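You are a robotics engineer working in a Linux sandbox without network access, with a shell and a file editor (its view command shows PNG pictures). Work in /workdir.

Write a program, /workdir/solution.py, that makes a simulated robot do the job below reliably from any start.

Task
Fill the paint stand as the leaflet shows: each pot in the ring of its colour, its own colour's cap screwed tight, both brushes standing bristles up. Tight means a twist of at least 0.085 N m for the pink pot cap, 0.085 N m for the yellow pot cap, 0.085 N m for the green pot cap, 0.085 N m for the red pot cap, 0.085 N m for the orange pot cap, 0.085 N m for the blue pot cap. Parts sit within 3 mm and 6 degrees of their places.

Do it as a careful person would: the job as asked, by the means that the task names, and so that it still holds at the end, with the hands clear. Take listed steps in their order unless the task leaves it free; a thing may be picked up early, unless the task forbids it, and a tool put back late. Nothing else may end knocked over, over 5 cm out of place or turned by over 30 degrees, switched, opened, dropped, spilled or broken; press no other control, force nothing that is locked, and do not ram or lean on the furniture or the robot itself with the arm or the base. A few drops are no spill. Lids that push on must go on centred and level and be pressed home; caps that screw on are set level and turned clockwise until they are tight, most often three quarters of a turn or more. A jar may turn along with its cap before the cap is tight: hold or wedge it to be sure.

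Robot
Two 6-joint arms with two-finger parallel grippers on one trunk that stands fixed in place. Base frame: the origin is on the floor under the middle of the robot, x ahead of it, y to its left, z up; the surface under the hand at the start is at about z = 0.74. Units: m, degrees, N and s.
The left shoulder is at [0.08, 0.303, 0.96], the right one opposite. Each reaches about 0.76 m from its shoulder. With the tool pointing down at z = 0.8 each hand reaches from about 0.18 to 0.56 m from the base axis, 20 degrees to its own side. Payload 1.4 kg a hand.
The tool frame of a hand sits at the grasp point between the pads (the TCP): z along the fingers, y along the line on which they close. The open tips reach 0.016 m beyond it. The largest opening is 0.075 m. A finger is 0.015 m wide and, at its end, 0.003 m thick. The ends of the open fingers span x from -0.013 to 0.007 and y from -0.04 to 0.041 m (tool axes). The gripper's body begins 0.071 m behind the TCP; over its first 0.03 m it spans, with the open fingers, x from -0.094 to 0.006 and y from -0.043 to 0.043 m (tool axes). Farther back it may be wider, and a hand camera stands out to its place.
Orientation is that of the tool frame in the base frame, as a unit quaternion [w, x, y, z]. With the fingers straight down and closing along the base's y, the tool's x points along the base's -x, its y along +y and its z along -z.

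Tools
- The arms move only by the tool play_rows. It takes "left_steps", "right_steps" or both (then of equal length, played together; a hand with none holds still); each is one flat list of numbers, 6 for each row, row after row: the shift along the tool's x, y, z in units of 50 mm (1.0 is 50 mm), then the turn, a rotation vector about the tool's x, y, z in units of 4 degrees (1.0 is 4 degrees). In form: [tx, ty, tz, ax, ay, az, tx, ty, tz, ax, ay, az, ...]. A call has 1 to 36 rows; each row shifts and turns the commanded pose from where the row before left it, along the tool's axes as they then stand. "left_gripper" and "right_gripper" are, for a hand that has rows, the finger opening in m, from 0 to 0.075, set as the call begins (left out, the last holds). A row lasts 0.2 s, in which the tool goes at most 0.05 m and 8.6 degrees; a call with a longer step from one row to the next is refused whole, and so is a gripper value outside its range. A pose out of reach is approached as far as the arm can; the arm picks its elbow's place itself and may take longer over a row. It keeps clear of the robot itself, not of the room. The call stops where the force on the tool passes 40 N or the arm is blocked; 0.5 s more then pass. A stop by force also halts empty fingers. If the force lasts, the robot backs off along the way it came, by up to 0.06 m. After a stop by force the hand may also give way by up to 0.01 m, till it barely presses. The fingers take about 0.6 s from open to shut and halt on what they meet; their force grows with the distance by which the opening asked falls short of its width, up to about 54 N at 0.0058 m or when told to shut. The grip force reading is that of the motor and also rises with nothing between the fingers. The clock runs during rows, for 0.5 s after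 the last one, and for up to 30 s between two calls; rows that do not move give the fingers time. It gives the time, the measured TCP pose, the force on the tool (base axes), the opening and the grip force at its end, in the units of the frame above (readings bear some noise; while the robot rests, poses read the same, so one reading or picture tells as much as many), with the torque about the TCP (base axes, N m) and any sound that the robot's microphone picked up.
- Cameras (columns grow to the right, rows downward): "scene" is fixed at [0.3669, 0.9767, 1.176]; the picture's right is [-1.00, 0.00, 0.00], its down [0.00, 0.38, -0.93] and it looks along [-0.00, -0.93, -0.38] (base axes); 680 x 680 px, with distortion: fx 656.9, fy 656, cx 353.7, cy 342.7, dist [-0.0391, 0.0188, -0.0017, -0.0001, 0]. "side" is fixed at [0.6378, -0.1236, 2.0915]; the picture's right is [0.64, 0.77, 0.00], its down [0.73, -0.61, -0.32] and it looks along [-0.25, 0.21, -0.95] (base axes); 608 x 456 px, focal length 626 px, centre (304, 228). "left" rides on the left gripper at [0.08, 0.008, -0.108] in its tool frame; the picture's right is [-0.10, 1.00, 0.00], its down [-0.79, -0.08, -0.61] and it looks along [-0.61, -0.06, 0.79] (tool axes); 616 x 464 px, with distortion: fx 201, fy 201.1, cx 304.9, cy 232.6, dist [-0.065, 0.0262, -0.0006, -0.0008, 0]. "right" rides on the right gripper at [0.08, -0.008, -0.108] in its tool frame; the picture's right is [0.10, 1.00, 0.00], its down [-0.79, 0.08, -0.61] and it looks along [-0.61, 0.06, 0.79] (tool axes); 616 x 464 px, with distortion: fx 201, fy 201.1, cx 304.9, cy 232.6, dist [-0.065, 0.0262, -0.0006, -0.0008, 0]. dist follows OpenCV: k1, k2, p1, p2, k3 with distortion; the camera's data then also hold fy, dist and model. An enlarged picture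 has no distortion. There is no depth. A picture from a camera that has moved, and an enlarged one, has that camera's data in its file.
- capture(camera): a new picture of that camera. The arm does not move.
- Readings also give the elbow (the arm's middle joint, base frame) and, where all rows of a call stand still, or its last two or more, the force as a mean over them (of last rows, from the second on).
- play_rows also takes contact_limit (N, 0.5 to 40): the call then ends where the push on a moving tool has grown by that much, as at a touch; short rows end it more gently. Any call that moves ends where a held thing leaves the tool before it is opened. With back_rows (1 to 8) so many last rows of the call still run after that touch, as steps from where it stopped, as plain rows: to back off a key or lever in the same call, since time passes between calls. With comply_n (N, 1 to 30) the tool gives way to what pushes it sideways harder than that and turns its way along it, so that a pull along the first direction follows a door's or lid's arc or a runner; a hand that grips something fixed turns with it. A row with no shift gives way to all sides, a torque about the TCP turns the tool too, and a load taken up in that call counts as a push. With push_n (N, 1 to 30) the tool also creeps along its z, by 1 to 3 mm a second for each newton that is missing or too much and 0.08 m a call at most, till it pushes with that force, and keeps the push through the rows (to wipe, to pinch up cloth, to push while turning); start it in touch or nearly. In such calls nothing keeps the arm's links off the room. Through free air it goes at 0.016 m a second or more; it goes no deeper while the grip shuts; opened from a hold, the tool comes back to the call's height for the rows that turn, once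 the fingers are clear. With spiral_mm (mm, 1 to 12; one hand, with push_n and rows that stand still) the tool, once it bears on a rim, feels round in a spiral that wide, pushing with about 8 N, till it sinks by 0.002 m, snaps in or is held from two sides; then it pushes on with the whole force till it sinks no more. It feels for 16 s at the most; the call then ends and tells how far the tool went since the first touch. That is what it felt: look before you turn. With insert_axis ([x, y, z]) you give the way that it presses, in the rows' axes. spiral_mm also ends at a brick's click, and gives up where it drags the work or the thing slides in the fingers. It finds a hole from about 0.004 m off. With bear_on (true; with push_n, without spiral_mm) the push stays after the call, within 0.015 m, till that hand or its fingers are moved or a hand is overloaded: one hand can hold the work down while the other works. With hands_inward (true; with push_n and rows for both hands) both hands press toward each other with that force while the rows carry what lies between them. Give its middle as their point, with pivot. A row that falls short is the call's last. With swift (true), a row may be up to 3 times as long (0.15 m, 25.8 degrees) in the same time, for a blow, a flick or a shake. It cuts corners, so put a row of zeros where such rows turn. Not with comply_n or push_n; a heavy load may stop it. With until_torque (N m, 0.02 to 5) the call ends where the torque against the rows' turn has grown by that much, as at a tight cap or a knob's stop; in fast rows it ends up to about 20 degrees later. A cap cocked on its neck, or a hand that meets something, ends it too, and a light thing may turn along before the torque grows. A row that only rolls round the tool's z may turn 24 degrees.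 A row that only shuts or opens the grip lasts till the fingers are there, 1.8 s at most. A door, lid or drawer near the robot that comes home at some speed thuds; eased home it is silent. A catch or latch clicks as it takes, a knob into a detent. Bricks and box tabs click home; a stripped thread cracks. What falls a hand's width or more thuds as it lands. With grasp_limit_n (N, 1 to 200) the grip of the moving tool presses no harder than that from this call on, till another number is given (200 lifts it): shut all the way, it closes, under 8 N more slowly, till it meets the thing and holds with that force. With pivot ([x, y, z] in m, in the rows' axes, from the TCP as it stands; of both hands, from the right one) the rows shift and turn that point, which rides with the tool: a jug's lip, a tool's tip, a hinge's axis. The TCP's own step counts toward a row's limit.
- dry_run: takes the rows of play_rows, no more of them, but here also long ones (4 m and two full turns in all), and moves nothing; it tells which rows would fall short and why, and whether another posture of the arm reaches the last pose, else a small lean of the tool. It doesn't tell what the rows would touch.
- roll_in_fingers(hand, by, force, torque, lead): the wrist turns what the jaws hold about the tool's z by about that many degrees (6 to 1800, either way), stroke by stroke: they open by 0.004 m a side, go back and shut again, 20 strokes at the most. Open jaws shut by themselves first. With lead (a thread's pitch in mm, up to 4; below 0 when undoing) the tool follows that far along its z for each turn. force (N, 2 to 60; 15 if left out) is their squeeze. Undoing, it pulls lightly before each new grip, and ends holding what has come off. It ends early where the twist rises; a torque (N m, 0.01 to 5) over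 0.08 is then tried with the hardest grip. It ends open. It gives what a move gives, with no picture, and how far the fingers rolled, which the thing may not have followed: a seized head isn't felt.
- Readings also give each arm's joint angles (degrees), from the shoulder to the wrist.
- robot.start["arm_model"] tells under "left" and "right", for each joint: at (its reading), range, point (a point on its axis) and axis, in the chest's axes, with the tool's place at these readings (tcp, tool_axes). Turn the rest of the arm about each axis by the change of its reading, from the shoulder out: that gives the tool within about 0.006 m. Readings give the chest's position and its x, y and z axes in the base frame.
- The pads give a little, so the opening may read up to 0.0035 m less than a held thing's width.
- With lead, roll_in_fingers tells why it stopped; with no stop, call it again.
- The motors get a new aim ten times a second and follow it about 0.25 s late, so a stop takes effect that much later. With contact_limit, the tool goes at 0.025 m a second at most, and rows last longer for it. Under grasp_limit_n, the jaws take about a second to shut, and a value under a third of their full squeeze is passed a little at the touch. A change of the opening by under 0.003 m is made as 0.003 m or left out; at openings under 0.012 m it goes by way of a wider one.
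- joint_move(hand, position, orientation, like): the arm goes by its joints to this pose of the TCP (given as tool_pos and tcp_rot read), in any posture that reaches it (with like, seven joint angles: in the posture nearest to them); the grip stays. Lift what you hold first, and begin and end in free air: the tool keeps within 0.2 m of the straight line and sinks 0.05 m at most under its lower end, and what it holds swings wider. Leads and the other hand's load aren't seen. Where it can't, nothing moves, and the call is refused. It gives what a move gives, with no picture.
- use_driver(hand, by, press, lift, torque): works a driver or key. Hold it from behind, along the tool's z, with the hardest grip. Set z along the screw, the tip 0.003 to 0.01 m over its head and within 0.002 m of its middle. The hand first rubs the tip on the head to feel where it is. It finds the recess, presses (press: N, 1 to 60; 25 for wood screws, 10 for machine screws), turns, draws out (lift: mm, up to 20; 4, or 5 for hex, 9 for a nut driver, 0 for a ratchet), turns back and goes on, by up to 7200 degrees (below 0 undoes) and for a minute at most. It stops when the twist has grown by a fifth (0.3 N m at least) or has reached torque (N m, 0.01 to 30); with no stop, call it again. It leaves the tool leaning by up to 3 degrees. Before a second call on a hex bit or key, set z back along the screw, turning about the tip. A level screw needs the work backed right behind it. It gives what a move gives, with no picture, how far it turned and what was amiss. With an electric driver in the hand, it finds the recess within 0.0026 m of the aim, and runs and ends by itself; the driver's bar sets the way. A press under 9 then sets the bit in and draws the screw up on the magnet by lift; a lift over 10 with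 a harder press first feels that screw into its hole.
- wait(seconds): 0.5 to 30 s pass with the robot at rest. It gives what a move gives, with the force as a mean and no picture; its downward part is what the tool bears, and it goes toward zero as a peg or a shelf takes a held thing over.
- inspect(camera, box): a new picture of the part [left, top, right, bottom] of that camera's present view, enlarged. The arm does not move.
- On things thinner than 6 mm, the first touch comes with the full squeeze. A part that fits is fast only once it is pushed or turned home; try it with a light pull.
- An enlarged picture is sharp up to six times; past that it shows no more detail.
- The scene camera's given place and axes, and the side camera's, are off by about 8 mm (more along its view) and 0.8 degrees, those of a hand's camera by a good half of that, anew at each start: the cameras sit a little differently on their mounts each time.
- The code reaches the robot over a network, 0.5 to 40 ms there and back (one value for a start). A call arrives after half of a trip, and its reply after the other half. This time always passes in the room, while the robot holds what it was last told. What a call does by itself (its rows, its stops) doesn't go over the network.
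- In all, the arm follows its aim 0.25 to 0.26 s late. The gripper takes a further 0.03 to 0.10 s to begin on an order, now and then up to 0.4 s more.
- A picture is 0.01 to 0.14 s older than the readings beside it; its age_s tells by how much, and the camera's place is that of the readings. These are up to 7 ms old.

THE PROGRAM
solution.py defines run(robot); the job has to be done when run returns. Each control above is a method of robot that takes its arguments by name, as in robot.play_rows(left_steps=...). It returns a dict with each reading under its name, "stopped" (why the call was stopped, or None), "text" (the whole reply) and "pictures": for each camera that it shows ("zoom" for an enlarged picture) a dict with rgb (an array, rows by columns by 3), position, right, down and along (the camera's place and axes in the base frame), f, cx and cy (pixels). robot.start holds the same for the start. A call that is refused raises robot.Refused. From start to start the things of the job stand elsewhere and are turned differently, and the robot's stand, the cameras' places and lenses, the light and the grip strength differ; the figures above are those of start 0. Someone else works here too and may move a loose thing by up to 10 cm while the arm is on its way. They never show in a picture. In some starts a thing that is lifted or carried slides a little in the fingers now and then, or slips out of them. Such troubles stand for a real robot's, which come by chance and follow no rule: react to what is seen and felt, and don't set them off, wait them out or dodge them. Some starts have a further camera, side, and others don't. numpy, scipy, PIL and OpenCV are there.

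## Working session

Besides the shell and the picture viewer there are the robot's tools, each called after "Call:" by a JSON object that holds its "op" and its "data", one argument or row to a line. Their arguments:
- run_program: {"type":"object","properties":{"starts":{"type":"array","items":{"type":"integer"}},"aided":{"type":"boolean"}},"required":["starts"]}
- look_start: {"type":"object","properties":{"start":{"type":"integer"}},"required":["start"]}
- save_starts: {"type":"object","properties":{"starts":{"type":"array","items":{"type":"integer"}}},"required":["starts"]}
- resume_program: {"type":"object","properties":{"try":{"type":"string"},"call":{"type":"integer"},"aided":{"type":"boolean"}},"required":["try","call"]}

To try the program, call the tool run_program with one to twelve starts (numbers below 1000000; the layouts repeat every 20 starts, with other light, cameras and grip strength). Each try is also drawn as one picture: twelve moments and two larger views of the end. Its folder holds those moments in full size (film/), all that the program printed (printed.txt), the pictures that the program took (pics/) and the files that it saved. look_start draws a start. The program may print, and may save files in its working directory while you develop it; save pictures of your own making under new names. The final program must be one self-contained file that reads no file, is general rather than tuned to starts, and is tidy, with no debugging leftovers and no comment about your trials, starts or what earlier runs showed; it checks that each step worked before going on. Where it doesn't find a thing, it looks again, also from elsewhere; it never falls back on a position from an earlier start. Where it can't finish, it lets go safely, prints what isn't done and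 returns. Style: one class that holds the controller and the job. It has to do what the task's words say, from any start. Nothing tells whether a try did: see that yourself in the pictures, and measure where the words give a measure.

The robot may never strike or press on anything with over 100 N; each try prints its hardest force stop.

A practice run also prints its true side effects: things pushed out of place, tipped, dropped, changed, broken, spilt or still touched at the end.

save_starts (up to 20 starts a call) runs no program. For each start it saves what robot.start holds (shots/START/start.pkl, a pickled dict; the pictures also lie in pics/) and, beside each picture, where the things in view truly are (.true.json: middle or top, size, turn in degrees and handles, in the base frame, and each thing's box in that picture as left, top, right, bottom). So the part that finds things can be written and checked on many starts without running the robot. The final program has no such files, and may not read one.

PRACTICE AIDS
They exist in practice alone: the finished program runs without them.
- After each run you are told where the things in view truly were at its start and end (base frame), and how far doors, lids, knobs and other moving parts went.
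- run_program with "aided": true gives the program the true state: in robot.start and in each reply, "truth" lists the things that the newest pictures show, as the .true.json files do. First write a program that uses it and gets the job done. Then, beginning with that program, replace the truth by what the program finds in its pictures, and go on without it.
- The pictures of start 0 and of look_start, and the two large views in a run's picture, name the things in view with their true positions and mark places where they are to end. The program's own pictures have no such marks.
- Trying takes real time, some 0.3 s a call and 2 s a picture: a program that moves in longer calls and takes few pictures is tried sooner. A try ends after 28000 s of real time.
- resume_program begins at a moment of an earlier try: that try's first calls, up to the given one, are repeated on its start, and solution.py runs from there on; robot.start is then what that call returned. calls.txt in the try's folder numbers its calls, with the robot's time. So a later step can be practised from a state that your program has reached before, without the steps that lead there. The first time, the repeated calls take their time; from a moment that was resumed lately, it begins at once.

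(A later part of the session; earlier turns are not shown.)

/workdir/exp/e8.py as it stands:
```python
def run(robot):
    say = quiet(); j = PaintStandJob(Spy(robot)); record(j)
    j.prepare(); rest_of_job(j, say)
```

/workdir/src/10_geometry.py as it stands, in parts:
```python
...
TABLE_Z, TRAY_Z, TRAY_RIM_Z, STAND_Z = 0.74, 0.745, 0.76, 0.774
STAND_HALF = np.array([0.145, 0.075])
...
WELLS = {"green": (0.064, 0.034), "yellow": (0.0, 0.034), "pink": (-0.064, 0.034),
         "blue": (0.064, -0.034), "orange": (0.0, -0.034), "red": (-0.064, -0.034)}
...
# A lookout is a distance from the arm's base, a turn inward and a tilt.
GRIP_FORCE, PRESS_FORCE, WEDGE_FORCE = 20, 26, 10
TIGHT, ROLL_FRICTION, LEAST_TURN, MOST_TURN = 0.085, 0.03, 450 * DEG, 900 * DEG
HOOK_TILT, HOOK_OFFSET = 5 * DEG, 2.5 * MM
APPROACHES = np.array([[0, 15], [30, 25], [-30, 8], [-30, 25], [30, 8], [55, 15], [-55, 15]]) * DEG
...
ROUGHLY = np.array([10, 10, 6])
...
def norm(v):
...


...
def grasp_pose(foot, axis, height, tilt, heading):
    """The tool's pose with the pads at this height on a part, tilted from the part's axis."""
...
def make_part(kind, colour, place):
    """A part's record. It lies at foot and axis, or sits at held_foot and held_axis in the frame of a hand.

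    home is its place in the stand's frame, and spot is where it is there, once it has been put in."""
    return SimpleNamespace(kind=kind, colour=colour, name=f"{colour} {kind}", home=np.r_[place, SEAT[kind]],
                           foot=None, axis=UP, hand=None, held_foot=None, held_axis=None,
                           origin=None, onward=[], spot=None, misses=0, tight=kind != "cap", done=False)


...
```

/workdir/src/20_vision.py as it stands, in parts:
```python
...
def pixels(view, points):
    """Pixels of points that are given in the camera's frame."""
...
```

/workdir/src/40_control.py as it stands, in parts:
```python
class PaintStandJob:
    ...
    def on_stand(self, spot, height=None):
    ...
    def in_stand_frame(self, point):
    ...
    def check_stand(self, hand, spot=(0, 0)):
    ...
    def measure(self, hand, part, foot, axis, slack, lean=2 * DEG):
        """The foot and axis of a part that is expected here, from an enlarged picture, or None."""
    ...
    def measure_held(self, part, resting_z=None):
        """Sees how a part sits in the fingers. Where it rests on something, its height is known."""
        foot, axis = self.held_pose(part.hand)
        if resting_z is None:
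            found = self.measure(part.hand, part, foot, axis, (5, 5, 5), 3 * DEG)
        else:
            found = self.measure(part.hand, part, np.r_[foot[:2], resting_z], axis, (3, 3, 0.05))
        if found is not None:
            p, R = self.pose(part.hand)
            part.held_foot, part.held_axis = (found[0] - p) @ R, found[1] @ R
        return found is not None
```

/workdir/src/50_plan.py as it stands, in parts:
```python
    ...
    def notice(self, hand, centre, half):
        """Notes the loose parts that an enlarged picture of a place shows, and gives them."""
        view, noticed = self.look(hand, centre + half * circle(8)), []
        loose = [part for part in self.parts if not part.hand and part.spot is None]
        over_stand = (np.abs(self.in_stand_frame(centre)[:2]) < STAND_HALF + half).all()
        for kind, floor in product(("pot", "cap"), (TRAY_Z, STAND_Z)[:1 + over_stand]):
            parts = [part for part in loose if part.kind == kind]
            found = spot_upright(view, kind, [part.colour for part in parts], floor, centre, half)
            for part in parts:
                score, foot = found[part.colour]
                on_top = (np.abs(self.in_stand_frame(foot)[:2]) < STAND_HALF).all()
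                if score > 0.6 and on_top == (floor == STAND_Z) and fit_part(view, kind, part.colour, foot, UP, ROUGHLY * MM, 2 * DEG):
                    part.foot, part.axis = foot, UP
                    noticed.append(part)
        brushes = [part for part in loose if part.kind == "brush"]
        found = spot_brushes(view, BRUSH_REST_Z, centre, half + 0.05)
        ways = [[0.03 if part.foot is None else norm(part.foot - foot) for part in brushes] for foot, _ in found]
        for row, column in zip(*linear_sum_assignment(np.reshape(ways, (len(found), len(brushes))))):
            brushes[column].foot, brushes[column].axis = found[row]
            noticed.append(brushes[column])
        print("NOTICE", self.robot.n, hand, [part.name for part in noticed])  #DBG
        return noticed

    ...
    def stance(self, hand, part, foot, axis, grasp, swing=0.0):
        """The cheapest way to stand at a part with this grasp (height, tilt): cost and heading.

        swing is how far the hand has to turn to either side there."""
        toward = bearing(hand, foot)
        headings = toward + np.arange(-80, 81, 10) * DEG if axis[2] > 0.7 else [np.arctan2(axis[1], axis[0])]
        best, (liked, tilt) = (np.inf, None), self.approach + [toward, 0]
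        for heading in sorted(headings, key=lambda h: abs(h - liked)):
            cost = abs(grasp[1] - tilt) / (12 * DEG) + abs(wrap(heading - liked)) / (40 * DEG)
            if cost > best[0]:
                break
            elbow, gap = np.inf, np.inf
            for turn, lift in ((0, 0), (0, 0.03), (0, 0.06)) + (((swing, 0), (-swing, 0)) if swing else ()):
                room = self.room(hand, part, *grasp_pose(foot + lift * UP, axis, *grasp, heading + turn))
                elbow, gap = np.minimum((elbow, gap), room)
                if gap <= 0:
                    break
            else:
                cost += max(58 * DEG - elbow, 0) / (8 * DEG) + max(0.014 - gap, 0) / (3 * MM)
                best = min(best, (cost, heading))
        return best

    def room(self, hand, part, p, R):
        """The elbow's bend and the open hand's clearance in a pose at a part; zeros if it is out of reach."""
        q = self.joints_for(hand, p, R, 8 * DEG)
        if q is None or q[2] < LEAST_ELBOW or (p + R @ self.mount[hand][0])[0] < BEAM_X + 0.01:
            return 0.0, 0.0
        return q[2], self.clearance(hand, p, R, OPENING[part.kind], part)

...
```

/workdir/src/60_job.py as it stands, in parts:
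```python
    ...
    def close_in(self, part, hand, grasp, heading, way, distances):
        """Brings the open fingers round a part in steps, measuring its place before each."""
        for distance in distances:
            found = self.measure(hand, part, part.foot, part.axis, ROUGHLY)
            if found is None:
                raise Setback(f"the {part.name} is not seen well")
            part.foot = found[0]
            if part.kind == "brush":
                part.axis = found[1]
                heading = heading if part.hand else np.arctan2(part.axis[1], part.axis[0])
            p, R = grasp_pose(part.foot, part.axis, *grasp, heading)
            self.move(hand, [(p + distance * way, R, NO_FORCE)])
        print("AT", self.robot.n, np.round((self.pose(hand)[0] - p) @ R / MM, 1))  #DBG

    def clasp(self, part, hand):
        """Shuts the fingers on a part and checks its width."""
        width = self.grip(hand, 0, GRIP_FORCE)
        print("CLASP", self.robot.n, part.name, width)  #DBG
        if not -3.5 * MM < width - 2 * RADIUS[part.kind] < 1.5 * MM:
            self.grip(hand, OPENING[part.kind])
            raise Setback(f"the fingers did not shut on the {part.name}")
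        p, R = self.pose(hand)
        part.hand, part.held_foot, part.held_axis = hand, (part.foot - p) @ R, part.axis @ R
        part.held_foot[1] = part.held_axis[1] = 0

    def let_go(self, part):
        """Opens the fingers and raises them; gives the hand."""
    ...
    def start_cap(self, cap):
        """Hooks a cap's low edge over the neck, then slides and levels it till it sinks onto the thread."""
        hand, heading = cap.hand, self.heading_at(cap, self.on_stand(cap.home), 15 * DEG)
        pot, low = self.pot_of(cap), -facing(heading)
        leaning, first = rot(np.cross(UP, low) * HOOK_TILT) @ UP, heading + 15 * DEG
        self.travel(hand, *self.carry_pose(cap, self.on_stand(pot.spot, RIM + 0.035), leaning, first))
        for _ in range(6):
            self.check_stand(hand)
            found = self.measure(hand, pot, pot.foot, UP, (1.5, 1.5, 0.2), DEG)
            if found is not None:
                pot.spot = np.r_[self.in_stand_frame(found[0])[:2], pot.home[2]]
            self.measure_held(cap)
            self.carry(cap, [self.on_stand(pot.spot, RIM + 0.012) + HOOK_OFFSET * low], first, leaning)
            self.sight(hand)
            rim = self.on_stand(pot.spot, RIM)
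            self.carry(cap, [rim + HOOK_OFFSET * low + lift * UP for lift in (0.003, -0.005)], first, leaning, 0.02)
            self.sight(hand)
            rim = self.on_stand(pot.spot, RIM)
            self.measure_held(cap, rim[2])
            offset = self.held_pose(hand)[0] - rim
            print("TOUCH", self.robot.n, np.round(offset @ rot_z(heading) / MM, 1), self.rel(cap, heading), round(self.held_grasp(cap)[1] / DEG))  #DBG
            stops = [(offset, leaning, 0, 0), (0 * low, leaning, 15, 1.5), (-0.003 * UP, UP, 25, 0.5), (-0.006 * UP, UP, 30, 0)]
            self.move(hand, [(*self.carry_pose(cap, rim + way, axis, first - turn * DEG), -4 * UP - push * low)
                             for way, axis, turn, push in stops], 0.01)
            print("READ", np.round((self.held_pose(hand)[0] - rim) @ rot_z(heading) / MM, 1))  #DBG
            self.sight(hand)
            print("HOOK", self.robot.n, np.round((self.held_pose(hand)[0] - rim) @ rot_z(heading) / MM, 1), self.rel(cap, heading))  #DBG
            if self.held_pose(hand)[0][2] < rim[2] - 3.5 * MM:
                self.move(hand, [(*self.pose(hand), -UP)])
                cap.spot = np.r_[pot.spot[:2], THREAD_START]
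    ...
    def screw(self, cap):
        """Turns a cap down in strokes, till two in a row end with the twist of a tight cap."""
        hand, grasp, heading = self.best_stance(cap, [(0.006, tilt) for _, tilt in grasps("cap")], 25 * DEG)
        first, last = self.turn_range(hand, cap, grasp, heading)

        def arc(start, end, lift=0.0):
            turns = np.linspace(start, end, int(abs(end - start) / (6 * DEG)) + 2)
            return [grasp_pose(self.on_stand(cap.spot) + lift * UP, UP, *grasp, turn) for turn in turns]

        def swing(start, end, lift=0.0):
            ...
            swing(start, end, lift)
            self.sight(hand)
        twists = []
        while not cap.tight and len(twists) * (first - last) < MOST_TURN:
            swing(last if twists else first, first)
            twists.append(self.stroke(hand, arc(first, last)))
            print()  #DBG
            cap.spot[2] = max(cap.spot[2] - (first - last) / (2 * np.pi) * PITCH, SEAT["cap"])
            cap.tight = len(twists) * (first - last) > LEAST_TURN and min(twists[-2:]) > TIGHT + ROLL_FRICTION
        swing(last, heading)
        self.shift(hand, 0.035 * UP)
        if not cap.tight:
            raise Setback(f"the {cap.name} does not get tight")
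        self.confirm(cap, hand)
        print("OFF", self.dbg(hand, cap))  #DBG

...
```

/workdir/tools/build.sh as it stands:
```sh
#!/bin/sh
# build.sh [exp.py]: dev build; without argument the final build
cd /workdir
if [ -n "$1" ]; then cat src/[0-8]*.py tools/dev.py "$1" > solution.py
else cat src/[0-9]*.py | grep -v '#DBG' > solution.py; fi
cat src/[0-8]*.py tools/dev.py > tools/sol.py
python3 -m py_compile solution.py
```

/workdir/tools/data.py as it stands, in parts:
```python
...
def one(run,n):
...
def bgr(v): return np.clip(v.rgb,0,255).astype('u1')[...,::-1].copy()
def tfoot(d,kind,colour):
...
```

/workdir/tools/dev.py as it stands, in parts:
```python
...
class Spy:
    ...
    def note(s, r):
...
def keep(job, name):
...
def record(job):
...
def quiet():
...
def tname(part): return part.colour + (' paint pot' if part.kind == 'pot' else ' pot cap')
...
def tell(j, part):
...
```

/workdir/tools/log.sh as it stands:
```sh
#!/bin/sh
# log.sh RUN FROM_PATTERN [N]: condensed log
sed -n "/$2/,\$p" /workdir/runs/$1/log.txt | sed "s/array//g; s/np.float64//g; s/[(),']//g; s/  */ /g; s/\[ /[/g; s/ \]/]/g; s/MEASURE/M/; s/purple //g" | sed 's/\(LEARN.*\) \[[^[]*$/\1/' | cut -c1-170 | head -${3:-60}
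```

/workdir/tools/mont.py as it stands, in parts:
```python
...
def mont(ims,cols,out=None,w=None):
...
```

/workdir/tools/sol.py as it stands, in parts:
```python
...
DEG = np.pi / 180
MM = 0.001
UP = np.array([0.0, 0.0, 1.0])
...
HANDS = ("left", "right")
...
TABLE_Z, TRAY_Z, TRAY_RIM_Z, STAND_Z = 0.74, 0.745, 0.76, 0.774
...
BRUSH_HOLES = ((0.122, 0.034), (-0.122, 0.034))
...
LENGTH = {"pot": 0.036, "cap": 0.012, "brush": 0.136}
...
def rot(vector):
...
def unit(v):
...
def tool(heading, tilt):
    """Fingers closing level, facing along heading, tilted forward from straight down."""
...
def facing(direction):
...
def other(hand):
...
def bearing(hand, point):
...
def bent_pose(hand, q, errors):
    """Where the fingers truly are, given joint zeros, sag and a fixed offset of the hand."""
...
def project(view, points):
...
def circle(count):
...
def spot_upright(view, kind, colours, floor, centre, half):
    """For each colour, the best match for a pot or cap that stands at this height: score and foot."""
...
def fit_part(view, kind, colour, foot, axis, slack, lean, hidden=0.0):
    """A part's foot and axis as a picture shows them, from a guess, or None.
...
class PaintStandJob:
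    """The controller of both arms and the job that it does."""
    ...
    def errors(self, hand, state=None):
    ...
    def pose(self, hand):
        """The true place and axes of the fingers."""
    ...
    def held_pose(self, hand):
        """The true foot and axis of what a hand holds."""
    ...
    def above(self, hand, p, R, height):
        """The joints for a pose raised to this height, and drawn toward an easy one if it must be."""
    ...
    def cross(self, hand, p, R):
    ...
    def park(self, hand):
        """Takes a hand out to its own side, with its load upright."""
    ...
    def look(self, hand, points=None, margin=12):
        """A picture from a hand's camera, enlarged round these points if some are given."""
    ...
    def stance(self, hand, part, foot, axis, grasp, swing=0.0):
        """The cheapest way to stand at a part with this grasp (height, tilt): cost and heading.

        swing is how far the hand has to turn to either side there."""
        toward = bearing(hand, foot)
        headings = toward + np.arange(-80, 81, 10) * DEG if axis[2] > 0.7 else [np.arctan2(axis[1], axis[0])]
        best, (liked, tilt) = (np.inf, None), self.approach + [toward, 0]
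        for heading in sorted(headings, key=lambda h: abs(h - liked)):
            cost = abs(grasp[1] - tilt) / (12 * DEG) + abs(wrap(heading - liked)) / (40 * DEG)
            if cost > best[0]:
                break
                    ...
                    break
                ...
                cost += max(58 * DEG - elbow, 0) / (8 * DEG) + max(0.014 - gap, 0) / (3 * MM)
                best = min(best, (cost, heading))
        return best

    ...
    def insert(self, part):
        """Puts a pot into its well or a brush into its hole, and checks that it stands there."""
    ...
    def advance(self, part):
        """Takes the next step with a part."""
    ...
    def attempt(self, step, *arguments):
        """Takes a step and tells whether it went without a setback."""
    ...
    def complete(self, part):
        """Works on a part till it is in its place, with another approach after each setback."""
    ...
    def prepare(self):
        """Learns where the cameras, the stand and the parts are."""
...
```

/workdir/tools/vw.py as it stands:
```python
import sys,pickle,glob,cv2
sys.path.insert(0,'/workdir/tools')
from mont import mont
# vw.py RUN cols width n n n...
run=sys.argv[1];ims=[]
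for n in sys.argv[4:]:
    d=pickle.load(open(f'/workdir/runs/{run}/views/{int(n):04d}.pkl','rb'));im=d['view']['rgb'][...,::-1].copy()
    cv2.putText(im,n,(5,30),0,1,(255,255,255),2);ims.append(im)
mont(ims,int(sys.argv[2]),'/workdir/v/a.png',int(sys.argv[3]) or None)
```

View /workdir/v/a.png

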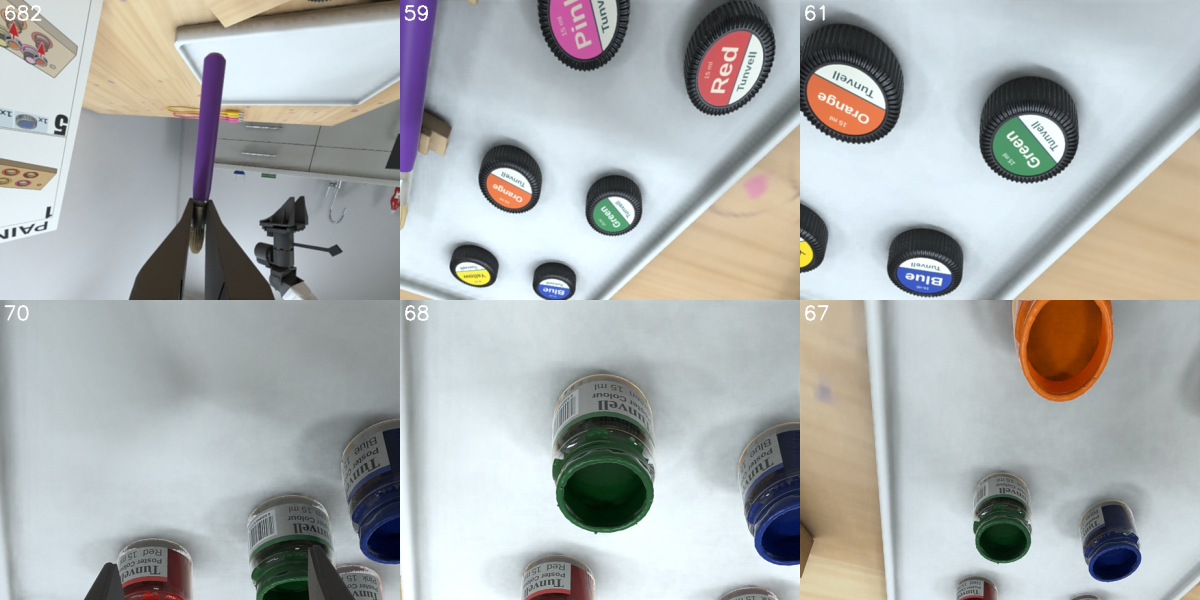

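```bash
cd /workdir && grep -h "^NOTE" runs/043*/log.txt | cut -c1-160 | sed 's/NOTE [0-9]*//' | sort | uniq -c | sort -rn | head -5; for s in 105 102 103 104; do grep -E "^(TOUCH|HOOK|=====.*cap)" runs/043_start$s/log.txt | sed "s/array//g; s/[(),']//g; s/  */ /g; s/\[ /[/g; s/ \]/]/g; s/TOUCH [0-9]*/T/; s/HOOK [0-9]*/H/; s/true/t/" | awk '{printf "%s%s", $0, ($1=="H"?"\n":" ")}' | sed 's/===== //' ; done | head -44
```

```text
      1  ['heard: thud']
green cap T [-1.3 -2.3 -0.] t [-2.6 -3.2 1.] 4 17 H [-5.2 -4.4 -0.6] t [-5.7 -5.1 0.] 1
T [-7. -1.4 -0.] t [-6.2 -1.5 0.] 5 17 H [-1.8 -0.5 0.1] t [-0.9 0.4 0.] 1
T [-1. 0.4 -0.] t [-1.3 -0.5 0.] 6 17 H [-1.2 -0.5 -6.5] t [0. 0. -6.] 0
yellow cap T [-2. -1.5 0.] t [-2.6 -1.2 0.] 5 25 H [-1.4 -2.1 -0.4] t [-3.2 -3.1 0.] 1
T [-3.6 -1.3 -0.] t [-3.5 -0.9 0.] 5 25 H [-0.7 0.1 -0.1] t [-1.3 -0.6 0.] 0
T [-2.7 -1.6 -0.] t [-3.8 -1.8 0.] 5 25 H [-1. -0.2 -0.4] t [-2.6 -1.2 0.] 0
T [-3.5 -1. -0.] t [-3.5 -0.9 0.] 5 25 H [-1.2 0.1 -0.1] t [-1.3 -0.6 0.] 0
T [-0.8 0.1 0.] t [-2.6 -1.2 -1.] 5 25 H [0.7 0.6 -0.6] t [-1.3 -0.6 0.] 0
T [-2.6 -0.2 -0.] t [-2.2 -0.3 -1.] 5 26 H [-0.2 0.4 -5.1] t [0. 0. -6.] 1
pink cap T [0.7 -1.9 0.] t [-2.7 -2.4 1.] 5 29 H [-2.4 -4. -0.9] t [-5.2 -3.7 0.] 1
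T [-1.8 -2.4 0.] t [-2.7 -2.4 1.] 5 29 H [-1.3 -1.9 -0.6] t [-2.7 -2.4 0.] 1
T [-3.1 -1. -0.] t [-3.4 -1.1 0.] 5 30 H [-1.7 -0.5 -0.1] t [-1.2 -0.7 0.] 0
T [-2. -0.9 -0.] t [-2.2 -0.4 0.] 5 30 H [-1.5 -0.7 -6.6] t [0. 0. -6.] 0
blue cap T [-1.6 -1.7 0.] t [-2.7 -0.7 1.] 5 20 H [-3.9 -2. -0.5] t [-4.6 -2. 0.] 1
T [-4.9 -0.4 -0.] t [-3.6 -0.2 0.] 5 20 H [1.5 -1.1 -0.1] t [1.7 -1. -1.] 1
T [-0.9 -0.3 0.] t [-2.2 0.1 -1.] 6 20 H [1.1 -0.7 -6.3] t [0. 0. -6.] 2
orange cap T [-1.7 -0.2 -0.] t [-2.2 -0.1 0.] 6 30 H [0.2 -0.4 -5.9] t [0. 0. -6.] 1
red cap T [0.1 -0.2 0.] t [-1.3 -0.6 1.] 5 40 H [1.2 -0.4 -1.] t [-0.4 -0.9 0.] 0
T [-2.3 -0.3 -5.5] t [-2.2 -0.2 -6.] 5 39 H [0.9 -0.6 -6.6] t [0.9 -0.4 -6.] 2
green cap T [-5.5 -0.5 -0.] t [-3.6 -0.2 0.] 5 40 H [-2.3 0.9 -6.1] t [0. 0. -6.] 1
yellow cap T [-4. -1.3 -0.] t [-0.8 0.5 -1.] 6 31 H [-1.4 0. -4.8] t [0.8 -0.5 -6.] 2
pink cap T [-3.3 -0.5 -0.] t [-2.8 -0.5 0.] 5 16 H [0.8 0.4 -5.8] t [0. 0. -6.] 1
blue cap T [-5.4 -0.3 -0.] t [-4.1 0.7 0.] 5 35 H [-0. 1.2 -5.5] t [0. 0. -6.] 1
orange cap T [-2.5 0.1 -0.] t [-3.1 0.4 0.] 5 25 H [0.1 0.5 -6.3] t [-0.4 -0.9 -6.] 1
red cap T [-4.8 0.5 -0.] t [-4.9 1.4 0.] 5 16 H [0.8 -0.4 -5.6] t [0. 0. -6.] 2
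green cap T [-4. -0.9 -0.] t [-2.8 0.1 0.] 5 26 H [-1.2 0.4 -5.5] t [0.7 0.7 -6.] 2
yellow cap T [-4.2 -0.6 -0.] t [-2.8 0.2 0.] 6 16 H [-1.7 0.3 -5.9] t [0. 0. -6.] 0
pink cap T [-2.6 -1. -0.] t [-3. -1. 0.] 5 16 H [0.4 -0. -6.1] t [0. 0. -6.] 1
blue cap T [-3.2 -0.5 -0.] t [-1.4 -0.1 0.] 5 20 H [0.6 -0.5 -4.8] t [2.2 -0.5 -6.] 4
orange cap T [-3.4 -0.1 -0.] t [-2.2 0.6 0.] 5 16 H [1.7 -1.2 -0.5] t [1.5 -1.3 -2.] 2
T [-3.6 -0.1 -0.] t [-3.6 0.5 0.] 5 15 H [1.6 -0.2 -5.5] t [0.7 -0.7 -7.] 3
red cap T [-2.8 -0.4 -0.] t [-2.8 -0. 0.] 5 15 H [0.5 -0.1 -5.7] t [0.7 -0.7 -6.] 2
green cap T [-2.8 -0.6 -0.] t [-2.9 -1.2 0.] 5 25 H [-0.9 -0.7 -7.1] t [0. 0. -6.] 0
yellow cap T [-4.1 -0.5 -0.] t [-2.8 -0.2 0.] 5 26 H [-0.1 0.2 -5.9] t [0. 0. -6.] 1
pink cap T [-1.9 -0.2 -0.] t [-2.8 -0.5 0.] 5 25 H [1. 0.2 -6.4] t [0. 0. -6.] 1
blue cap T [-3. -0.8 -0.] t [-2.1 -0.6 0.] 5 40 H [-0.2 0.3 -5.9] t [0.7 0.7 -6.] 1
orange cap T [-5.8 -1. -0.] t [-3.6 0.5 0.] 5 40 H [0.5 -0.5 0.2] t [1.4 0.1 -2.] 1
T [-4. -1. -0.] t [-3.5 -0.9 0.] 5 39 H [-1.9 0.6 -6.1] t [0. 0. -6.] 0
red cap T [-2.7 -0.1 -0.] t [-2.7 0.9 0.] 5 30 H [-1.2 0.7 -6.2] t [0. 0. -6.] 1
```

```bash
cd /workdir && tools/log.sh 043_start104 "CHECKPOINT 13" 44 | grep -v SIGHT; tools/log.sh 043_start105 "===== green pot" 9; tools/log.sh 043_start105 "===== blue pot" 16;  tools/log.sh 043_start105 "===== red pot" 9
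```

```text
CHECKPOINT 13 649
===== brush
ROUTE brush 11.5 right 0.045 85 0 [0.098 0.7853981633974483]
NOTICE 653 right [brush]
M 654 brush [10 10 6] [-1.8 -0.4 1.4] 1.1
M 656 brush [10 10 6] [1.4 0.8 -2.4] 0.9
AT 657 [0.2 0.7 -0.5]
CLASP 658 brush 0.0132
M 660 brush 5 5 5 [0.9 0.4 -2.2] 1.0
MEET 0.03472981751513114 [0.351 -0.0076 1.0151] [-0.4675 0.3251 0.8221] [1.5378 -1.575]
STOP 661 play_rows stopped in row 13 right hand: the held thing left the tool; the commanded pose is now the measured one
NOTE 661 [heard: thud]
Setback: the brush slipped out of the fingers
NOTICE 663 right []
NOTICE 664 right []
NOTICE 665 right []
NOTICE 667 right []
NOTICE 668 right [brush]
ROUTE brush 10.3 right 0.045 90 44 [0.098 0.7853981633974483]
NOTICE 671 right [brush]
M 672 brush [10 10 6] [2.3 2.6 -4.4] 0.5
M 674 brush [10 10 6] [3.5 2.3 -1.1] 0.8
AT 675 [1.8 1.4 -0.3]
CLASP 676 brush 0.0139
M 678 brush 5 5 5 [-0.3 -0.2 0.3] 3.3
MEET 0.02944110832160227 [0.3586 -0.0097 1.0166] [-0.2937 0.3682 0.8821] [1.403 -1.2918]
M 680 brush 5 5 5 [0. 0.3 0.6] 2.5
M 683 brush [10 10 6] [4.1 -1.6 -1.6] 3.5
M 685 brush [10 10 6] [0.3 -0. -2.] 2.5
AT 686 [0.7 -4.6 2.3]
CLASP 687 brush 0.0
Setback: the fingers did not shut on the brush
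MEET 0.028328802745518824 [0.3629 -0.0048 1.0088] [-0.2354 0.3683 0.8994] [1.3742 -1.2318]
M 691 brush 5 5 5 [0.2 0.9 0.1] 2.5
M 694 brush [10 10 6] [3.5 -3.1 -1.6] 4.3
M 696 brush [10 10 6] [1.3 -4.3 -1.4] 2.5
AT 697 [3.7 -4.7 2.4]
CLASP 698 brush 0.0108
M 702 brush 5 5 5 [-1.1 3.2 -1.8] 3.0
M 705 brush 5 5 5 [-3.1 8.5 -0.9] 9.4
M 708 brush 5 5 5 [0.2 -0.5 -0.8] 4.4
INSERT 709 [1.2 -10.2 27.7]
===== green pot
ROUTE green pot 3.3 left 0.024 35 -9 []
NOTICE 62 left [green pot blue pot]
M 63 green pot [10 10 6] [-3.9 1.5 4.3] 0.7
M 65 green pot [10 10 6] [-1.4 -0. 0.] 1.2
AT 66 [0.3 1.2 -0.]
CLASP 67 green pot 0.0251
Setback: the fingers did not shut on the green pot
ROUTE green pot 2.2 left 0.024 35 20 []
===== blue pot
ROUTE blue pot 2.5 left 0.024 30 -3 []
NOTICE 173 left [blue pot]
M 174 blue pot [10 10 6] [0.4 1. 1.3] 1.4
M 176 blue pot [10 10 6] [0.5 1.4 -0.3] 0.9
AT 177 [-0.1 -0.4 -0.]
CLASP 178 blue pot 0.0308
STOP 179 play_rows stopped in row 6 left hand: the held thing left the tool; the commanded pose is now the measured one
Setback: the blue pot slipped out of the fingers
NOTICE 181 left []
NOTICE 182 left []
NOTICE 183 left []
NOTICE 185 left [blue pot orange pot]
ROUTE blue pot 1.3 left 0.024 30 28 []
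NOTICE 188 left [blue pot]
M 189 blue pot [10 10 6] [-0.3 -0.3 2.] 0.9
===== red pot
ROUTE red pot 6.8 right 0.024 40 1 []
NOTICE 233 right [pink cap red cap]
NOTICE 234 right [green cap pink cap orange cap red cap brush brush]
M 235 red pot [10 10 6] None
Setback: the red pot is not where it was
NOTICE 238 left []
NOTICE 239 left []
NOTICE 240 left []
```

```bash
cd /workdir && grep "NOTICE.*red pot" runs/043_start105/log.txt | head -3 | cut -c1-150; cat tools/ov.py; python3 tools/vw.py 043_start104 5 300 671 674 678 680 683 685 696 702 705 708
```

```text
NOTICE 51 left ['green pot', 'yellow pot', 'blue pot', 'orange pot', 'red pot']
NOTICE 58 right ['red pot', 'green cap', 'yellow cap', 'pink cap', 'blue cap', 'orange cap', 'red cap', 'purple brush', 'purple brush']
NOTICE 244 left ['red pot']
from data import *
# ov.py RUN n... : overlays of the measure calls (uncropped with FULL=1)
import os
r=sys.argv[1]; ims=[]; full=os.environ.get('FULL')
for n in sys.argv[2:]:
    d=one(r,int(n)); v=d['v']; a=d['args']
    f=fit_part(v,*a); im=overlay(v,not full); cv2.putText(im,n+(' ok' if f else ' FAIL'),(5,20),0,.6,(255,0,0),2); ims.append(im)
mont(ims,3 if full else 4,'/workdir/v/a.png',420 if full else 300)
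```

View /workdir/v/a.png

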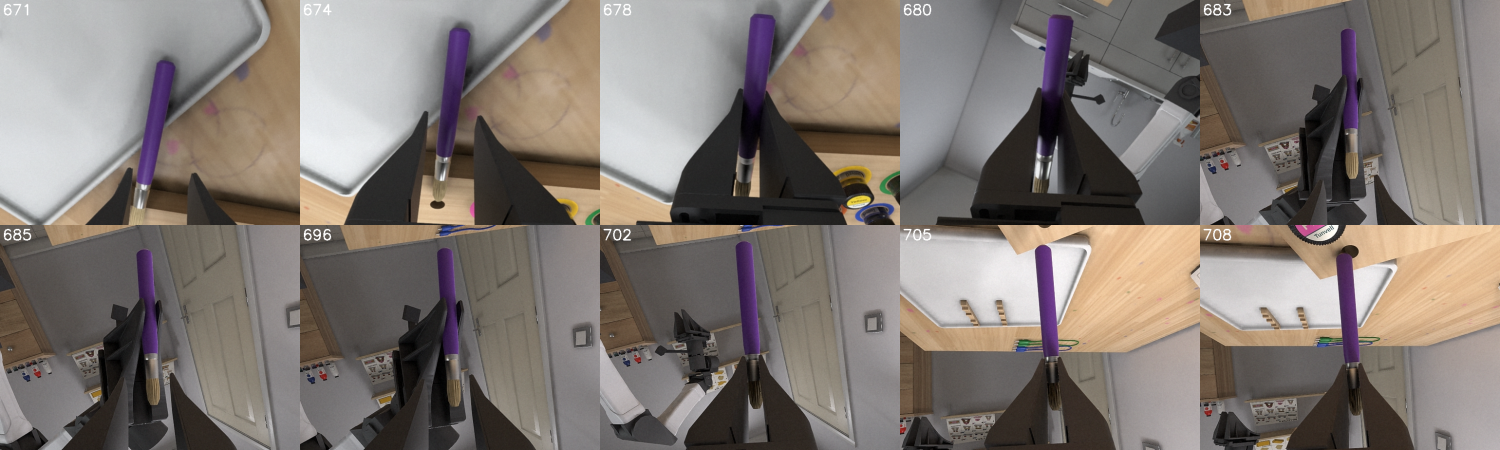

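```bash
cd /workdir && cat > tools/t22.py <<'E'
from data import *
# brush fits from tilted guesses, for several priors
res={}
for run in ['043_start102','043_start104','043_start105','041_start8','041_start10']:
    for f in sorted(glob.glob(f'/workdir/runs/{run}/views/*.pkl'))[-45:]:
        d=one(run,int(f[-8:-4]))
        if not d['args'] or d['args'][0]!='brush': continue
        kind,col,foot,axis,slack,lean,hid=d['args']; v=d['v']
        if hid or slack[2]<MM: continue
        mid=foot+.06*axis; ray=unit(mid-v.p); side=unit(np.cross(axis,ray)); row=[]
        for lean in (3,10,30):
            out=[]
            for a in (-10,0,10):
                ax=rot(side*a*DEG)@axis; r=fit_part(v,kind,col,mid-.06*ax,ax,np.array([10,10,10])*MM if lean>3 else slack,lean*DEG)
                out.append((np.nan,np.nan) if r is None else (np.arcsin(np.cross(axis,r[1])@side)/DEG,(r[0]+.06*r[1]-mid)@ray/MM))
            out=np.array(out); res.setdefault(lean,[]).append([*np.ptp(out,axis=0),*out[1]]); row.append(np.round(out[:,0],1))
        if run[-3:]=='104' : print(d['n'],*row,np.round(out[:,1],1))
for k,r in res.items():
    r=np.abs(np.array(r)); print(k,len(r),np.isnan(r[:,0]).sum(),np.nanpercentile(r,[50,90],axis=0).round(1).tolist())
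E
cd tools; python3 t22.py; cd ..; python3 - <<'E'
import sys; sys.path.insert(0,'/workdir/tools')
from data import *
ims=[]
for run,n,c in (('043_start103',49,'green'),('043_start105',58,'red')):
    d=one(run,n); v=d['v']; t=tfoot(d,'cap',c); r=spot_upright(v,'pot',[c],TRAY_Z,t,.1)[c]; print(r,t,v.p); im=bgr(v); u=project(v,r[1]+.036*UP); cv2.circle(im,tuple(int(x) for x in u),30,(0,0,255),2); ims.append(im)
mont(ims,2,'/workdir/v/a.png',500)
E
```

```text
618 [-7.4 -1.7  3.5] [-4.  -2.4 -0.9] [-3.5 -2.4 -1.7] [-2.8 -3.2 -3.4]
620 [-6.3 -0.4  4.6] [-4.4 -0.9  0.3] [-4.1 -3.2 -0.1] [3.3 2.9 1.2]
624 [-3.9 -1.2  nan] [-2.1 -1.6 -1.2] [-1.9 -1.6 -1.4] [1.7 1.6 1.4]
626 [nan 0.3 6.6] [-0.2  0.4  1. ] [0.1 0.4 0.9] [-0.1 -0.3 -0.5]
629 [-2.4 -1.3  7.9] [-1.5 -1.4  0.5] [-1.4 -1.5 -2.8] [-0.8 -1.3 -2.8]
631 [-2.1 -0.6  1. ] [-0.7 -0.7 -0.8] [-0.7 -0.7 -1.1] [-2.2 -2.2 -3.1]
637 [-7.6  0.2  1.2] [0.2 0.2 0.4] [0.3 0.2 0.2] [-0.5 -0.6 -0.7]
640 [-1.4  1.4  9.3] [1.5 1.7 1.7] [1.8 1.6 1.7] [3.1 2.8 2.9]
643 [-7.4  0.6  4.1] [0.5 0.7 0.8] [0.8 0.8 0.4] [0.9 1.  0.1]
654 [-6.9 -1.5  8.4] [-3.  -2.  -1.1] [-2.9 -2.1 -1.5] [-2.1 -2.6 -2.8]
656 [-6.9 -1.1  nan] [-5.6 -1.5 -1. ] [-5.4 -1.6 -1.2] [5.  2.7 2.3]
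660 [ nan -0.9  nan] [-1.4 -1.1 -0.8] [-1.3 -1.1 -0.9] [1.9 1.7 1.6]
672 [-10.3  -1.1   8.6] [-18.1  -7.3  -2. ] [-17.9 -17.6  -5.7] [-8.8 -9.4  0.8]
674 [-10.6  -1.6   8.2] [-19.9  -5.2  -1.7] [-20.7  -9.6  -2.4] [-13.4   0.1  -0.9]
678 [-8.5 -1.6  9.3] [-6.  -4.3  4.8] [-5.  -3.9  1.4] [-4.5 -5.2 -2.5]
680 [-8.5  0.5  9.9] [-3.2  2.5 15.9] [ 2.8  3.  15.9] [ 2.8  1.1 13.2]
683 [-8.5  1.  10.9] [ 0.4 11.3 11.4] [11.9 11.7 11.4] [13.1 12.4 11.9]
685 [-8.5  6.8 10.6] [ 2.2 10.7 10.8] [11.1 11.2 10.9] [8.5 8.6 8.2]
691 [-8.7 -0.4 12.3] [-3.9 -0.2 15.8] [ 0.3  2.6 15.9] [ 5.3  0.3 15.9]
694 [-8.6 -0.  10.8] [-4.4 11.2 11.2] [ 5.7 11.4 11.3] [ 8.2 10.8 10.6]
696 [-8.5  0.8 11.6] [-1.6 11.8 12.3] [ 4.  12.4 12.3] [7.9 7.8 7.6]
702 [-7.9  1.5 10.8] [ 6.  10.8 10.9] [ 7.3 11.  11. ] [-0.4  0.5  0.5]
705 [-7.5  9.1 12.8] [ 6.3 13.3 13.6] [13.6 13.6 13.5] [6.3 6.3 6.3]
708 [-5.3  3.6  6.6] [4.6 4.9 5.3] [4.9 5.  5.1] [5.8 5.9 5.9]
3 92 11 [[14.4, 6.8, 1.2, 1.4], [18.8, 13.7, 2.7, 5.0]]
10 92 0 [[1.5, 1.1, 1.9, 1.6], [9.7, 7.4, 5.7, 5.7]]
30 92 0 [[0.7, 0.6, 2.1, 1.7], [6.3, 3.4, 8.7, 5.8]]
(np.float64(0.0), array([ 0.267, -0.323,  0.745])) [ 0.387 -0.203  0.745] [0.3834 0.3064 1.0301]
(np.float64(0.5974275469779968), array([ 0.4195, -0.295 ,  0.745 ])) [ 0.427 -0.295  0.745] [ 0.382  -0.305   1.0321]
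```

View /workdir/v/a.png

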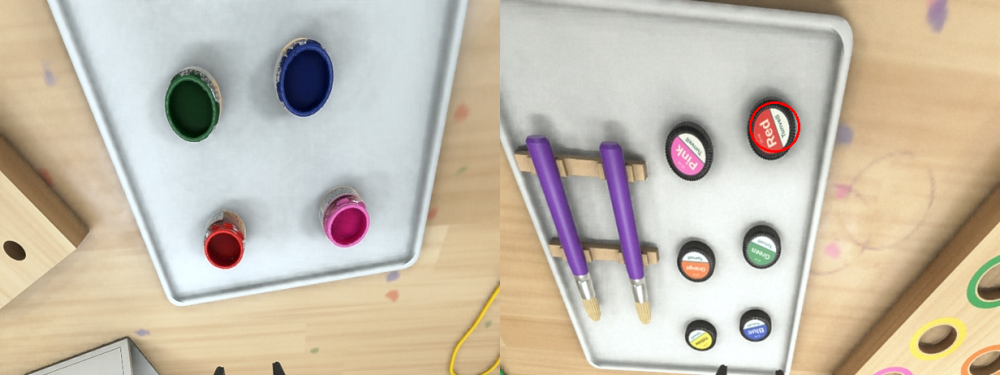

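```bash
cd /workdir && cat > tools/ed.py <<'E'
G,V,T,C,P,J,W=['/workdir/src/'+n for n in '10_geometry.py 20_vision.py 30_parts.py 40_control.py 50_plan.py 60_job.py 90_run.py'.split()]
def sub(p, old, new, n=1):
    s=open(p).read(); assert s.count(old)==n, (p, old[:60], s.count(old)); open(p,'w').write(s.replace(old,new))
def span(p, start, end, new):
    s=open(p).read(); a=s.index(start); b=s.index(end,a) if end else len(s); open(p,'w').write(s[:a]+new+s[b:])
E
cd tools && python3 - <<'E'
from ed import *
sub(G,'GRIP_FORCE, PRESS_FORCE, WEDGE_FORCE = 20, 26, 10','GRIP_FORCE, PRESS_FORCE, WEDGE_FORCE = 30, 26, 10')
span(P,'''        for kind, floor in product(''','''        brushes = [part''','''        matches = []
        for kind, floor in product(("pot", "cap"), (TRAY_Z, STAND_Z)[:1 + over_stand]):
            parts = [part for part in loose if part.kind == kind]
            found = spot_upright(view, kind, [part.colour for part in parts], floor, centre, half)
            matches += [(*found[part.colour], part) for part in parts]
        for score, foot, part in sorted(matches, key=lambda match: -match[0]):
            on_top = (np.abs(self.in_stand_frame(foot)[:2]) < STAND_HALF).all()
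            alone = all(seen is not part and norm(seen.foot - foot) > 0.025 for seen in noticed)
            if score > 0.6 and alone and on_top == (foot[2] > TRAY_RIM_Z):
                if fit_part(view, part.kind, part.colour, foot, UP, ROUGHLY * MM, 2 * DEG):
                    part.foot, part.axis = foot, UP
                    noticed.append(part)
''')
sub(C,'''            found = self.measure(part.hand, part, foot, axis, (5, 5, 5), 3 * DEG)
''','''            found = self.measure(part.hand, part, foot, axis, (5, 5, 5), part.lean)
''')
sub(G,'origin=None, onward=[], spot=None,','lean=2 * DEG, origin=None, onward=[], spot=None,')
sub(J,'found = self.measure(hand, part, part.foot, part.axis, ROUGHLY)\n','found = self.measure(hand, part, part.foot, part.axis, ROUGHLY, part.lean)\n')
sub(J,'''        part.held_foot[1] = part.held_axis[1] = 0
''','''        part.held_foot[1] = part.held_axis[1] = 0
        part.lean = (12 if part.kind == "brush" else 3) * DEG
''')
sub(J,'''min(twists[-2:]) > TIGHT + ROLL_FRICTION''','''sorted(twists)[-2] > TIGHT + ROLL_FRICTION''')
sub(J,'till two in a row end with','till two have ended with')
# hook: aim off by what the last touch missed
sub(J,'''        for _ in range(6):
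            self.check_stand(hand)
''','''        aim = HOOK_OFFSET * low
        for _ in range(6):
            self.check_stand(hand)
''')
sub(J,'RIM + 0.012) + HOOK_OFFSET * low]','RIM + 0.012) + aim]')
sub(J,'[rim + HOOK_OFFSET * low + lift * UP for','[rim + aim + lift * UP for')
sub(J,'''            stops = [(offset, leaning''','''            aim = aim + np.clip(0.6 * (HOOK_OFFSET * low - offset), -MM, MM) * [1, 1, 0]
            stops = [(offset, leaning''')
sub(G,'5 * DEG, 2.5 * MM','5 * DEG, 3 * MM')
# rings in view
sub(P,'''            elbow, gap = np.inf, np.inf
''','''            elbow, gap = np.inf, np.inf
            if not self.sees_rings(hand, foot, *grasp_pose(foot + 0.06 * UP, axis, *grasp, heading), part):
                continue
''')
sub(P,'''    def room(self, hand, part, p, R):''','''    def sees_rings(self, hand, foot, p, R, part):
        """Whether a hand that brings a part to its place has rings in view to steer by."""
        if norm(foot - self.on_stand(part.home)) > 0.01:
            return True
        (offset, axes), lens = self.mount[hand], self.lens[hand]
        rings = (np.array([self.on_stand(well, 0) for well in WELLS.values()]) - p - R @ offset) @ R @ axes
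        inside = np.abs(pixels(lens, rings) - lens.centre) < lens.centre - 10
        return inside.all(1).sum() >= 2

    def room(self, hand, part, p, R):''')
E
cd /workdir && tools/build.sh exp/e8.py && cd tools && (python3 offplan.py 0 1 2 3 4 5 6 7 8 9 > /tmp/a.txt & python3 offplan.py 10 11 12 13 14 15 16 17 18 19 > /tmp/b.txt; wait); cat /tmp/a.txt /tmp/b.txt
```

```text
0 [0.39 0.14] l15 l15 l15 l15 l15 l15 l15/l15:100 r20/l15:100 l15/l15:100 l25/l15:100 l25/l15:100 l15/l15:100 r80* r70
1 [0.54 0.04] l20 l30 l40 l15 l20 l30 r20/l20:100 r35/l30:100 r15*/l40:80 r25/l15:100 r15*/l20:100 l40/l35:100 r95* FAIL
2 [ 0.53 -0.04] l40 l25 l20 l25* l40 l30 r40/r40:80 r30/l30:100 r15/r15:100 r35/r35:80 r25/r25:100 r15/r15:100 r95* r95*
3 [0.38 0.04] l15 l15 l15 l15 l15 l15 r25/l15:100 r15/l15:100 r15/l15:100 r20/l15:100 r15/l15:100 r15/l15:100 r80* r70
4 [0.49 0.07] l15 l15 l20 l15 l15 l25 r25/l15:100 r25/l15:100 r20/l25:100 r40/l15:100 r40/l15:100 l30/l30:100 r80* r80*
5 [ 0.57 -0.09] l35 l20* l15* l30 r35 l25* r15/r15:100 r25/r25:100 r35/r35:100 r25/r25:100 r30/r30:90 r40/r40:70 r90* r105**
6 [0.47 0.1 ] l15 l15 l15 l20 l15 l15 l30/l15:100 r35/l15:100 l30/l15:100 l40/l25:100 r25/l15:100 r15/l15:100 r80* r75
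7 [ 0.45 -0.02] l30 l15 l15 l30 l20 l15 r25/r25:100 r15/l15:100 r15/l15:100 r15/r15:100 r15/r15:100 r15/l15:100 r80* r80*
8 [0.36 0.08] l15 l15 l15 l15 l0 l15 l15/l15:85 r15/l15:100 r15/l15:100 r15/l15:100 r20/l15:100 l15/l15:100 r65 r65
9 [0.57 0.04] l45 l30 l25 l45 l30 l25 r15*/l45:70 r25*/l35:100 r20*/l20:100 r40/r45:80 r35/l35:100 r25/l20:100 FAIL r95*
10 [ 0.58 -0.09] l45 l40 l35 l45* r45 l45 r40/r40:60 r30/r30:100 r15/r15:100 r40/r40:70 r30/r30:100 r15/r15:100 r90* r95*
11 [0.48 0.02] l15 l20 l30 l15 l15 l30 r15/l15:100 r15/r15:100 r25/r25:100 r20/l15:100 r30/l15:100 r35/l30:100 r80* r95**
12 [0.39 0.07] l15 l15 l15 l15 l15 l15 l30/l15:100 r20/l15:100 r15/l15:100 r25/l15:100 r15/l15:100 r15/l15:100 r80* r70
13 [ 0.57 -0.02] l10* l40 l35 l40 l30 l20 r40/r40:90 r40/l45:80 r40/l35:100 r25/r25:100 r25/r30:100 r30/l25:100 r90** r80*
14 [ 0.48 -0.02] l15 l15 l25 l20 l25 l35 r20/l15:100 r15/r15:100 r15/r15:100 r30/l20:100 r25/r25:100 r20/r20:100 r70 r70
15 [0.49 0.08] l25 l15 l15 l15 l15 l15 l30/l25:100 r15*/l20:100 l30/l15:100 r20/l15:100 r25/l15:100 l20/l15:100 r80* r80*
16 [ 0.33 -0.01] l15 l15 l15 l15 l15 l15 r15/l15:95 r15/l15:100 r15/l15:100 r15/l15:80 r15/l15:100 r15/l15:100 r65 r65
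17 [0.53 0.11] l30 l25 l25 l15 l15 l20 l30/l30:100 r20*/l25:100 l30/l20:100 r30/l15:100 l40/l15:100 l20/l15:100 r85* r80*
18 [ 0.51 -0.08] l15* l40 l35 l35 l25 l20 r15/r15:100 r20/r25:100 r30/r30:100 r15/r15:100 r15/r15:100 r20/r20:100 r95** r85*
19 [0.43 0.18] l15 l15 l15 l15 l15 l15 l20/l15:100 r25*/l15:100 l25/l15:100 l35/l15:100 l35/l15:100 l15/l15:100 r80* r80*
```

```bash
cd /workdir/tools && python3 - <<'E'
from ed import *
sub(P,'''            if not self.sees_rings(hand, foot, *grasp_pose(foot + 0.06 * UP, axis, *grasp, heading), part):
                continue
''','''            if norm(foot - self.on_stand(part.home)) < 0.01:
                marks = self.marks_in_view(hand, *grasp_pose(foot + 0.065 * UP, axis, *grasp, heading))
                cost += (np.inf, 6, 3, 0)[min(marks, 3)]
''')
span(P,'''    def sees_rings(''','''    def room(''','''    def marks_in_view(self, hand, p, R):
        """How many of the stand's rings and holes a hand has to steer by in this pose."""
        (offset, axes), lens = self.mount[hand], self.lens[hand]
        marks = np.array([self.on_stand(mark, 0) for mark in (*WELLS.values(), *BRUSH_HOLES)])
        uv = pixels(lens, (marks - p - R @ offset) @ R @ axes)
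        return (np.abs(uv - lens.centre) < lens.centre - 15).all(1).sum()

''')
sub(P,'''                best = min(best, (cost, heading))
''','''                best = (cost, heading) if cost < best[0] else best
''')
E
cd /workdir && tools/build.sh exp/e8.py && cd tools && (python3 offplan.py 1 3 5 11 > /tmp/a.txt & python3 offplan.py 9 13 10 18 > /tmp/b.txt; wait); cat /tmp/a.txt /tmp/b.txt
cd /workdir; cat > exp/e12.py <<'E'
def drop(j, part, rng):
    """take a part and open the fingers somewhere on the first carry"""
    for _ in range(6):
        if part.hand: break
        j.attempt(j.advance, part)
    if not part.hand: return
    hand, follow = part.hand, j.follow
    class Cut(Exception): pass
    def cut(h, path, forces=None):
        if h != hand: return follow(h, path, forces)
        k = int(rng.integers(1, min(len(path), 16) + 1)); follow(h, path[:k]); raise Cut
    j.follow = cut
    try: j.advance(part)
    except Cut: pass
    finally: del j.follow
    at = j.held_pose(hand)[0]; part.hand = None
    j.note(j.robot.play_rows(**{hand + '_steps': [0.] * 60, hand + '_gripper': .06}))
    j.robot.capture(camera='scene'); j.look(hand)
    T = j.robot.truth; t = T[tname(part)] if part.kind != 'brush' else [(b['centre'], b['yaw'], b['tilt']) for b in (T['brush0'], T['brush1'])]
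    part.foot = None; keep(j, 'drop%d' % j.parts.index(part))
    print('DROP', j.robot.n, part.name, np.round(at, 3), t if part.kind == 'brush' else (t['centre'], t['yaw'], t['tilt']), 'stand', np.round(j.in_stand_frame(at)[:2], 3))
    return t
def run(robot):
    say = quiet(); j = PaintStandJob(Spy(robot)); record(j); j.patience = 99
    j.prepare(); rng = np.random.default_rng(int(abs(j.state[36]) * 1e6)); out = []
    for part in j.parts:
        print('=====', part.name)
        try: t = drop(j, part, rng)
        except RuntimeError as e: print('ERR', e); continue
        if t is None: continue
        out.append(t['tilt'] if part.kind != 'brush' else [b[1:] for b in t])
        if part.kind == 'pot' and t['tilt'] < 5: j.complete(part); tell(j, part)
        elif part.kind != 'brush':
            part.foot = np.array(t['centre']) - UP * LENGTH[part.kind] / 2
            hand = HANDS[part.foot[1] < 0]
            for back, tilt in ((.02, 0), (.08, 25)):
                try:
                    b = bearing(hand, part.foot); j.cross(hand, *bent_pose(hand, j.above(hand, part.foot - back * facing(b), tool(b, tilt * DEG), .9), j.errors(hand))) if j.park(other(hand)) is None else 0
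                    j.tag = 'fallen ' + part.name; j.look(hand, part.foot + .09 * circle(8)); j.tag = None
                except (RuntimeError, TypeError) as e: print('ERR', e)
    say('TILTS', out, len(getattr(j, 'troubles', [])))
E
tools/build.sh exp/e12.py
```

```text
1 [0.54 0.04] l20 l30 l40 l15 l20 l30 r20/l20:100 r35/l30:100 r15*/l40:80 r25/l15:100 r15*/l20:100 l40/l35:100 r95* r95*
3 [0.38 0.04] l15 l15 l15 l15 l15 l15 r25/l15:100 r15/l15:100 r15/l15:100 r20/l15:100 r15/l15:100 r15/l15:100 r80* r70
5 [ 0.57 -0.09] l35 l20* l15* l30 r35 l25* r15/r15:100 r25/r25:100 r35/r35:100 r25/r25:100 r30/r30:90 r40/r40:70 r90* r105**
11 [0.48 0.02] l15 l20 l30 l15 l15 l30 r15/l15:100 r15/r15:100 r25/r25:100 r20/l15:100 r30/l15:100 r35/l30:100 r80* r95**
9 [0.57 0.04] l45 l30 l25 l45 l30 l25 r15*/l45:70 r25*/l35:100 r20*/l20:100 r40/r45:80 r35/l35:100 r25/l20:100 FAIL r95*
13 [ 0.57 -0.02] l10* l40 l35 l40 l30 l20 r40/r40:90 r40/l45:80 r40/l35:100 r25/r25:100 r25/r30:100 r30/l25:100 r90** r80*
10 [ 0.58 -0.09] l45 l40 l35 l45* r45 l45 r40/r40:60 r30/r30:100 r15/r15:100 r40/r40:70 r30/r30:100 r15/r15:100 r90* r95*
18 [ 0.51 -0.08] l15* l40 l35 l35 l25 l20 r15/r15:100 r20/r25:100 r30/r30:100 r15/r15:100 r15/r15:100 r20/r20:100 r95** r85*
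```

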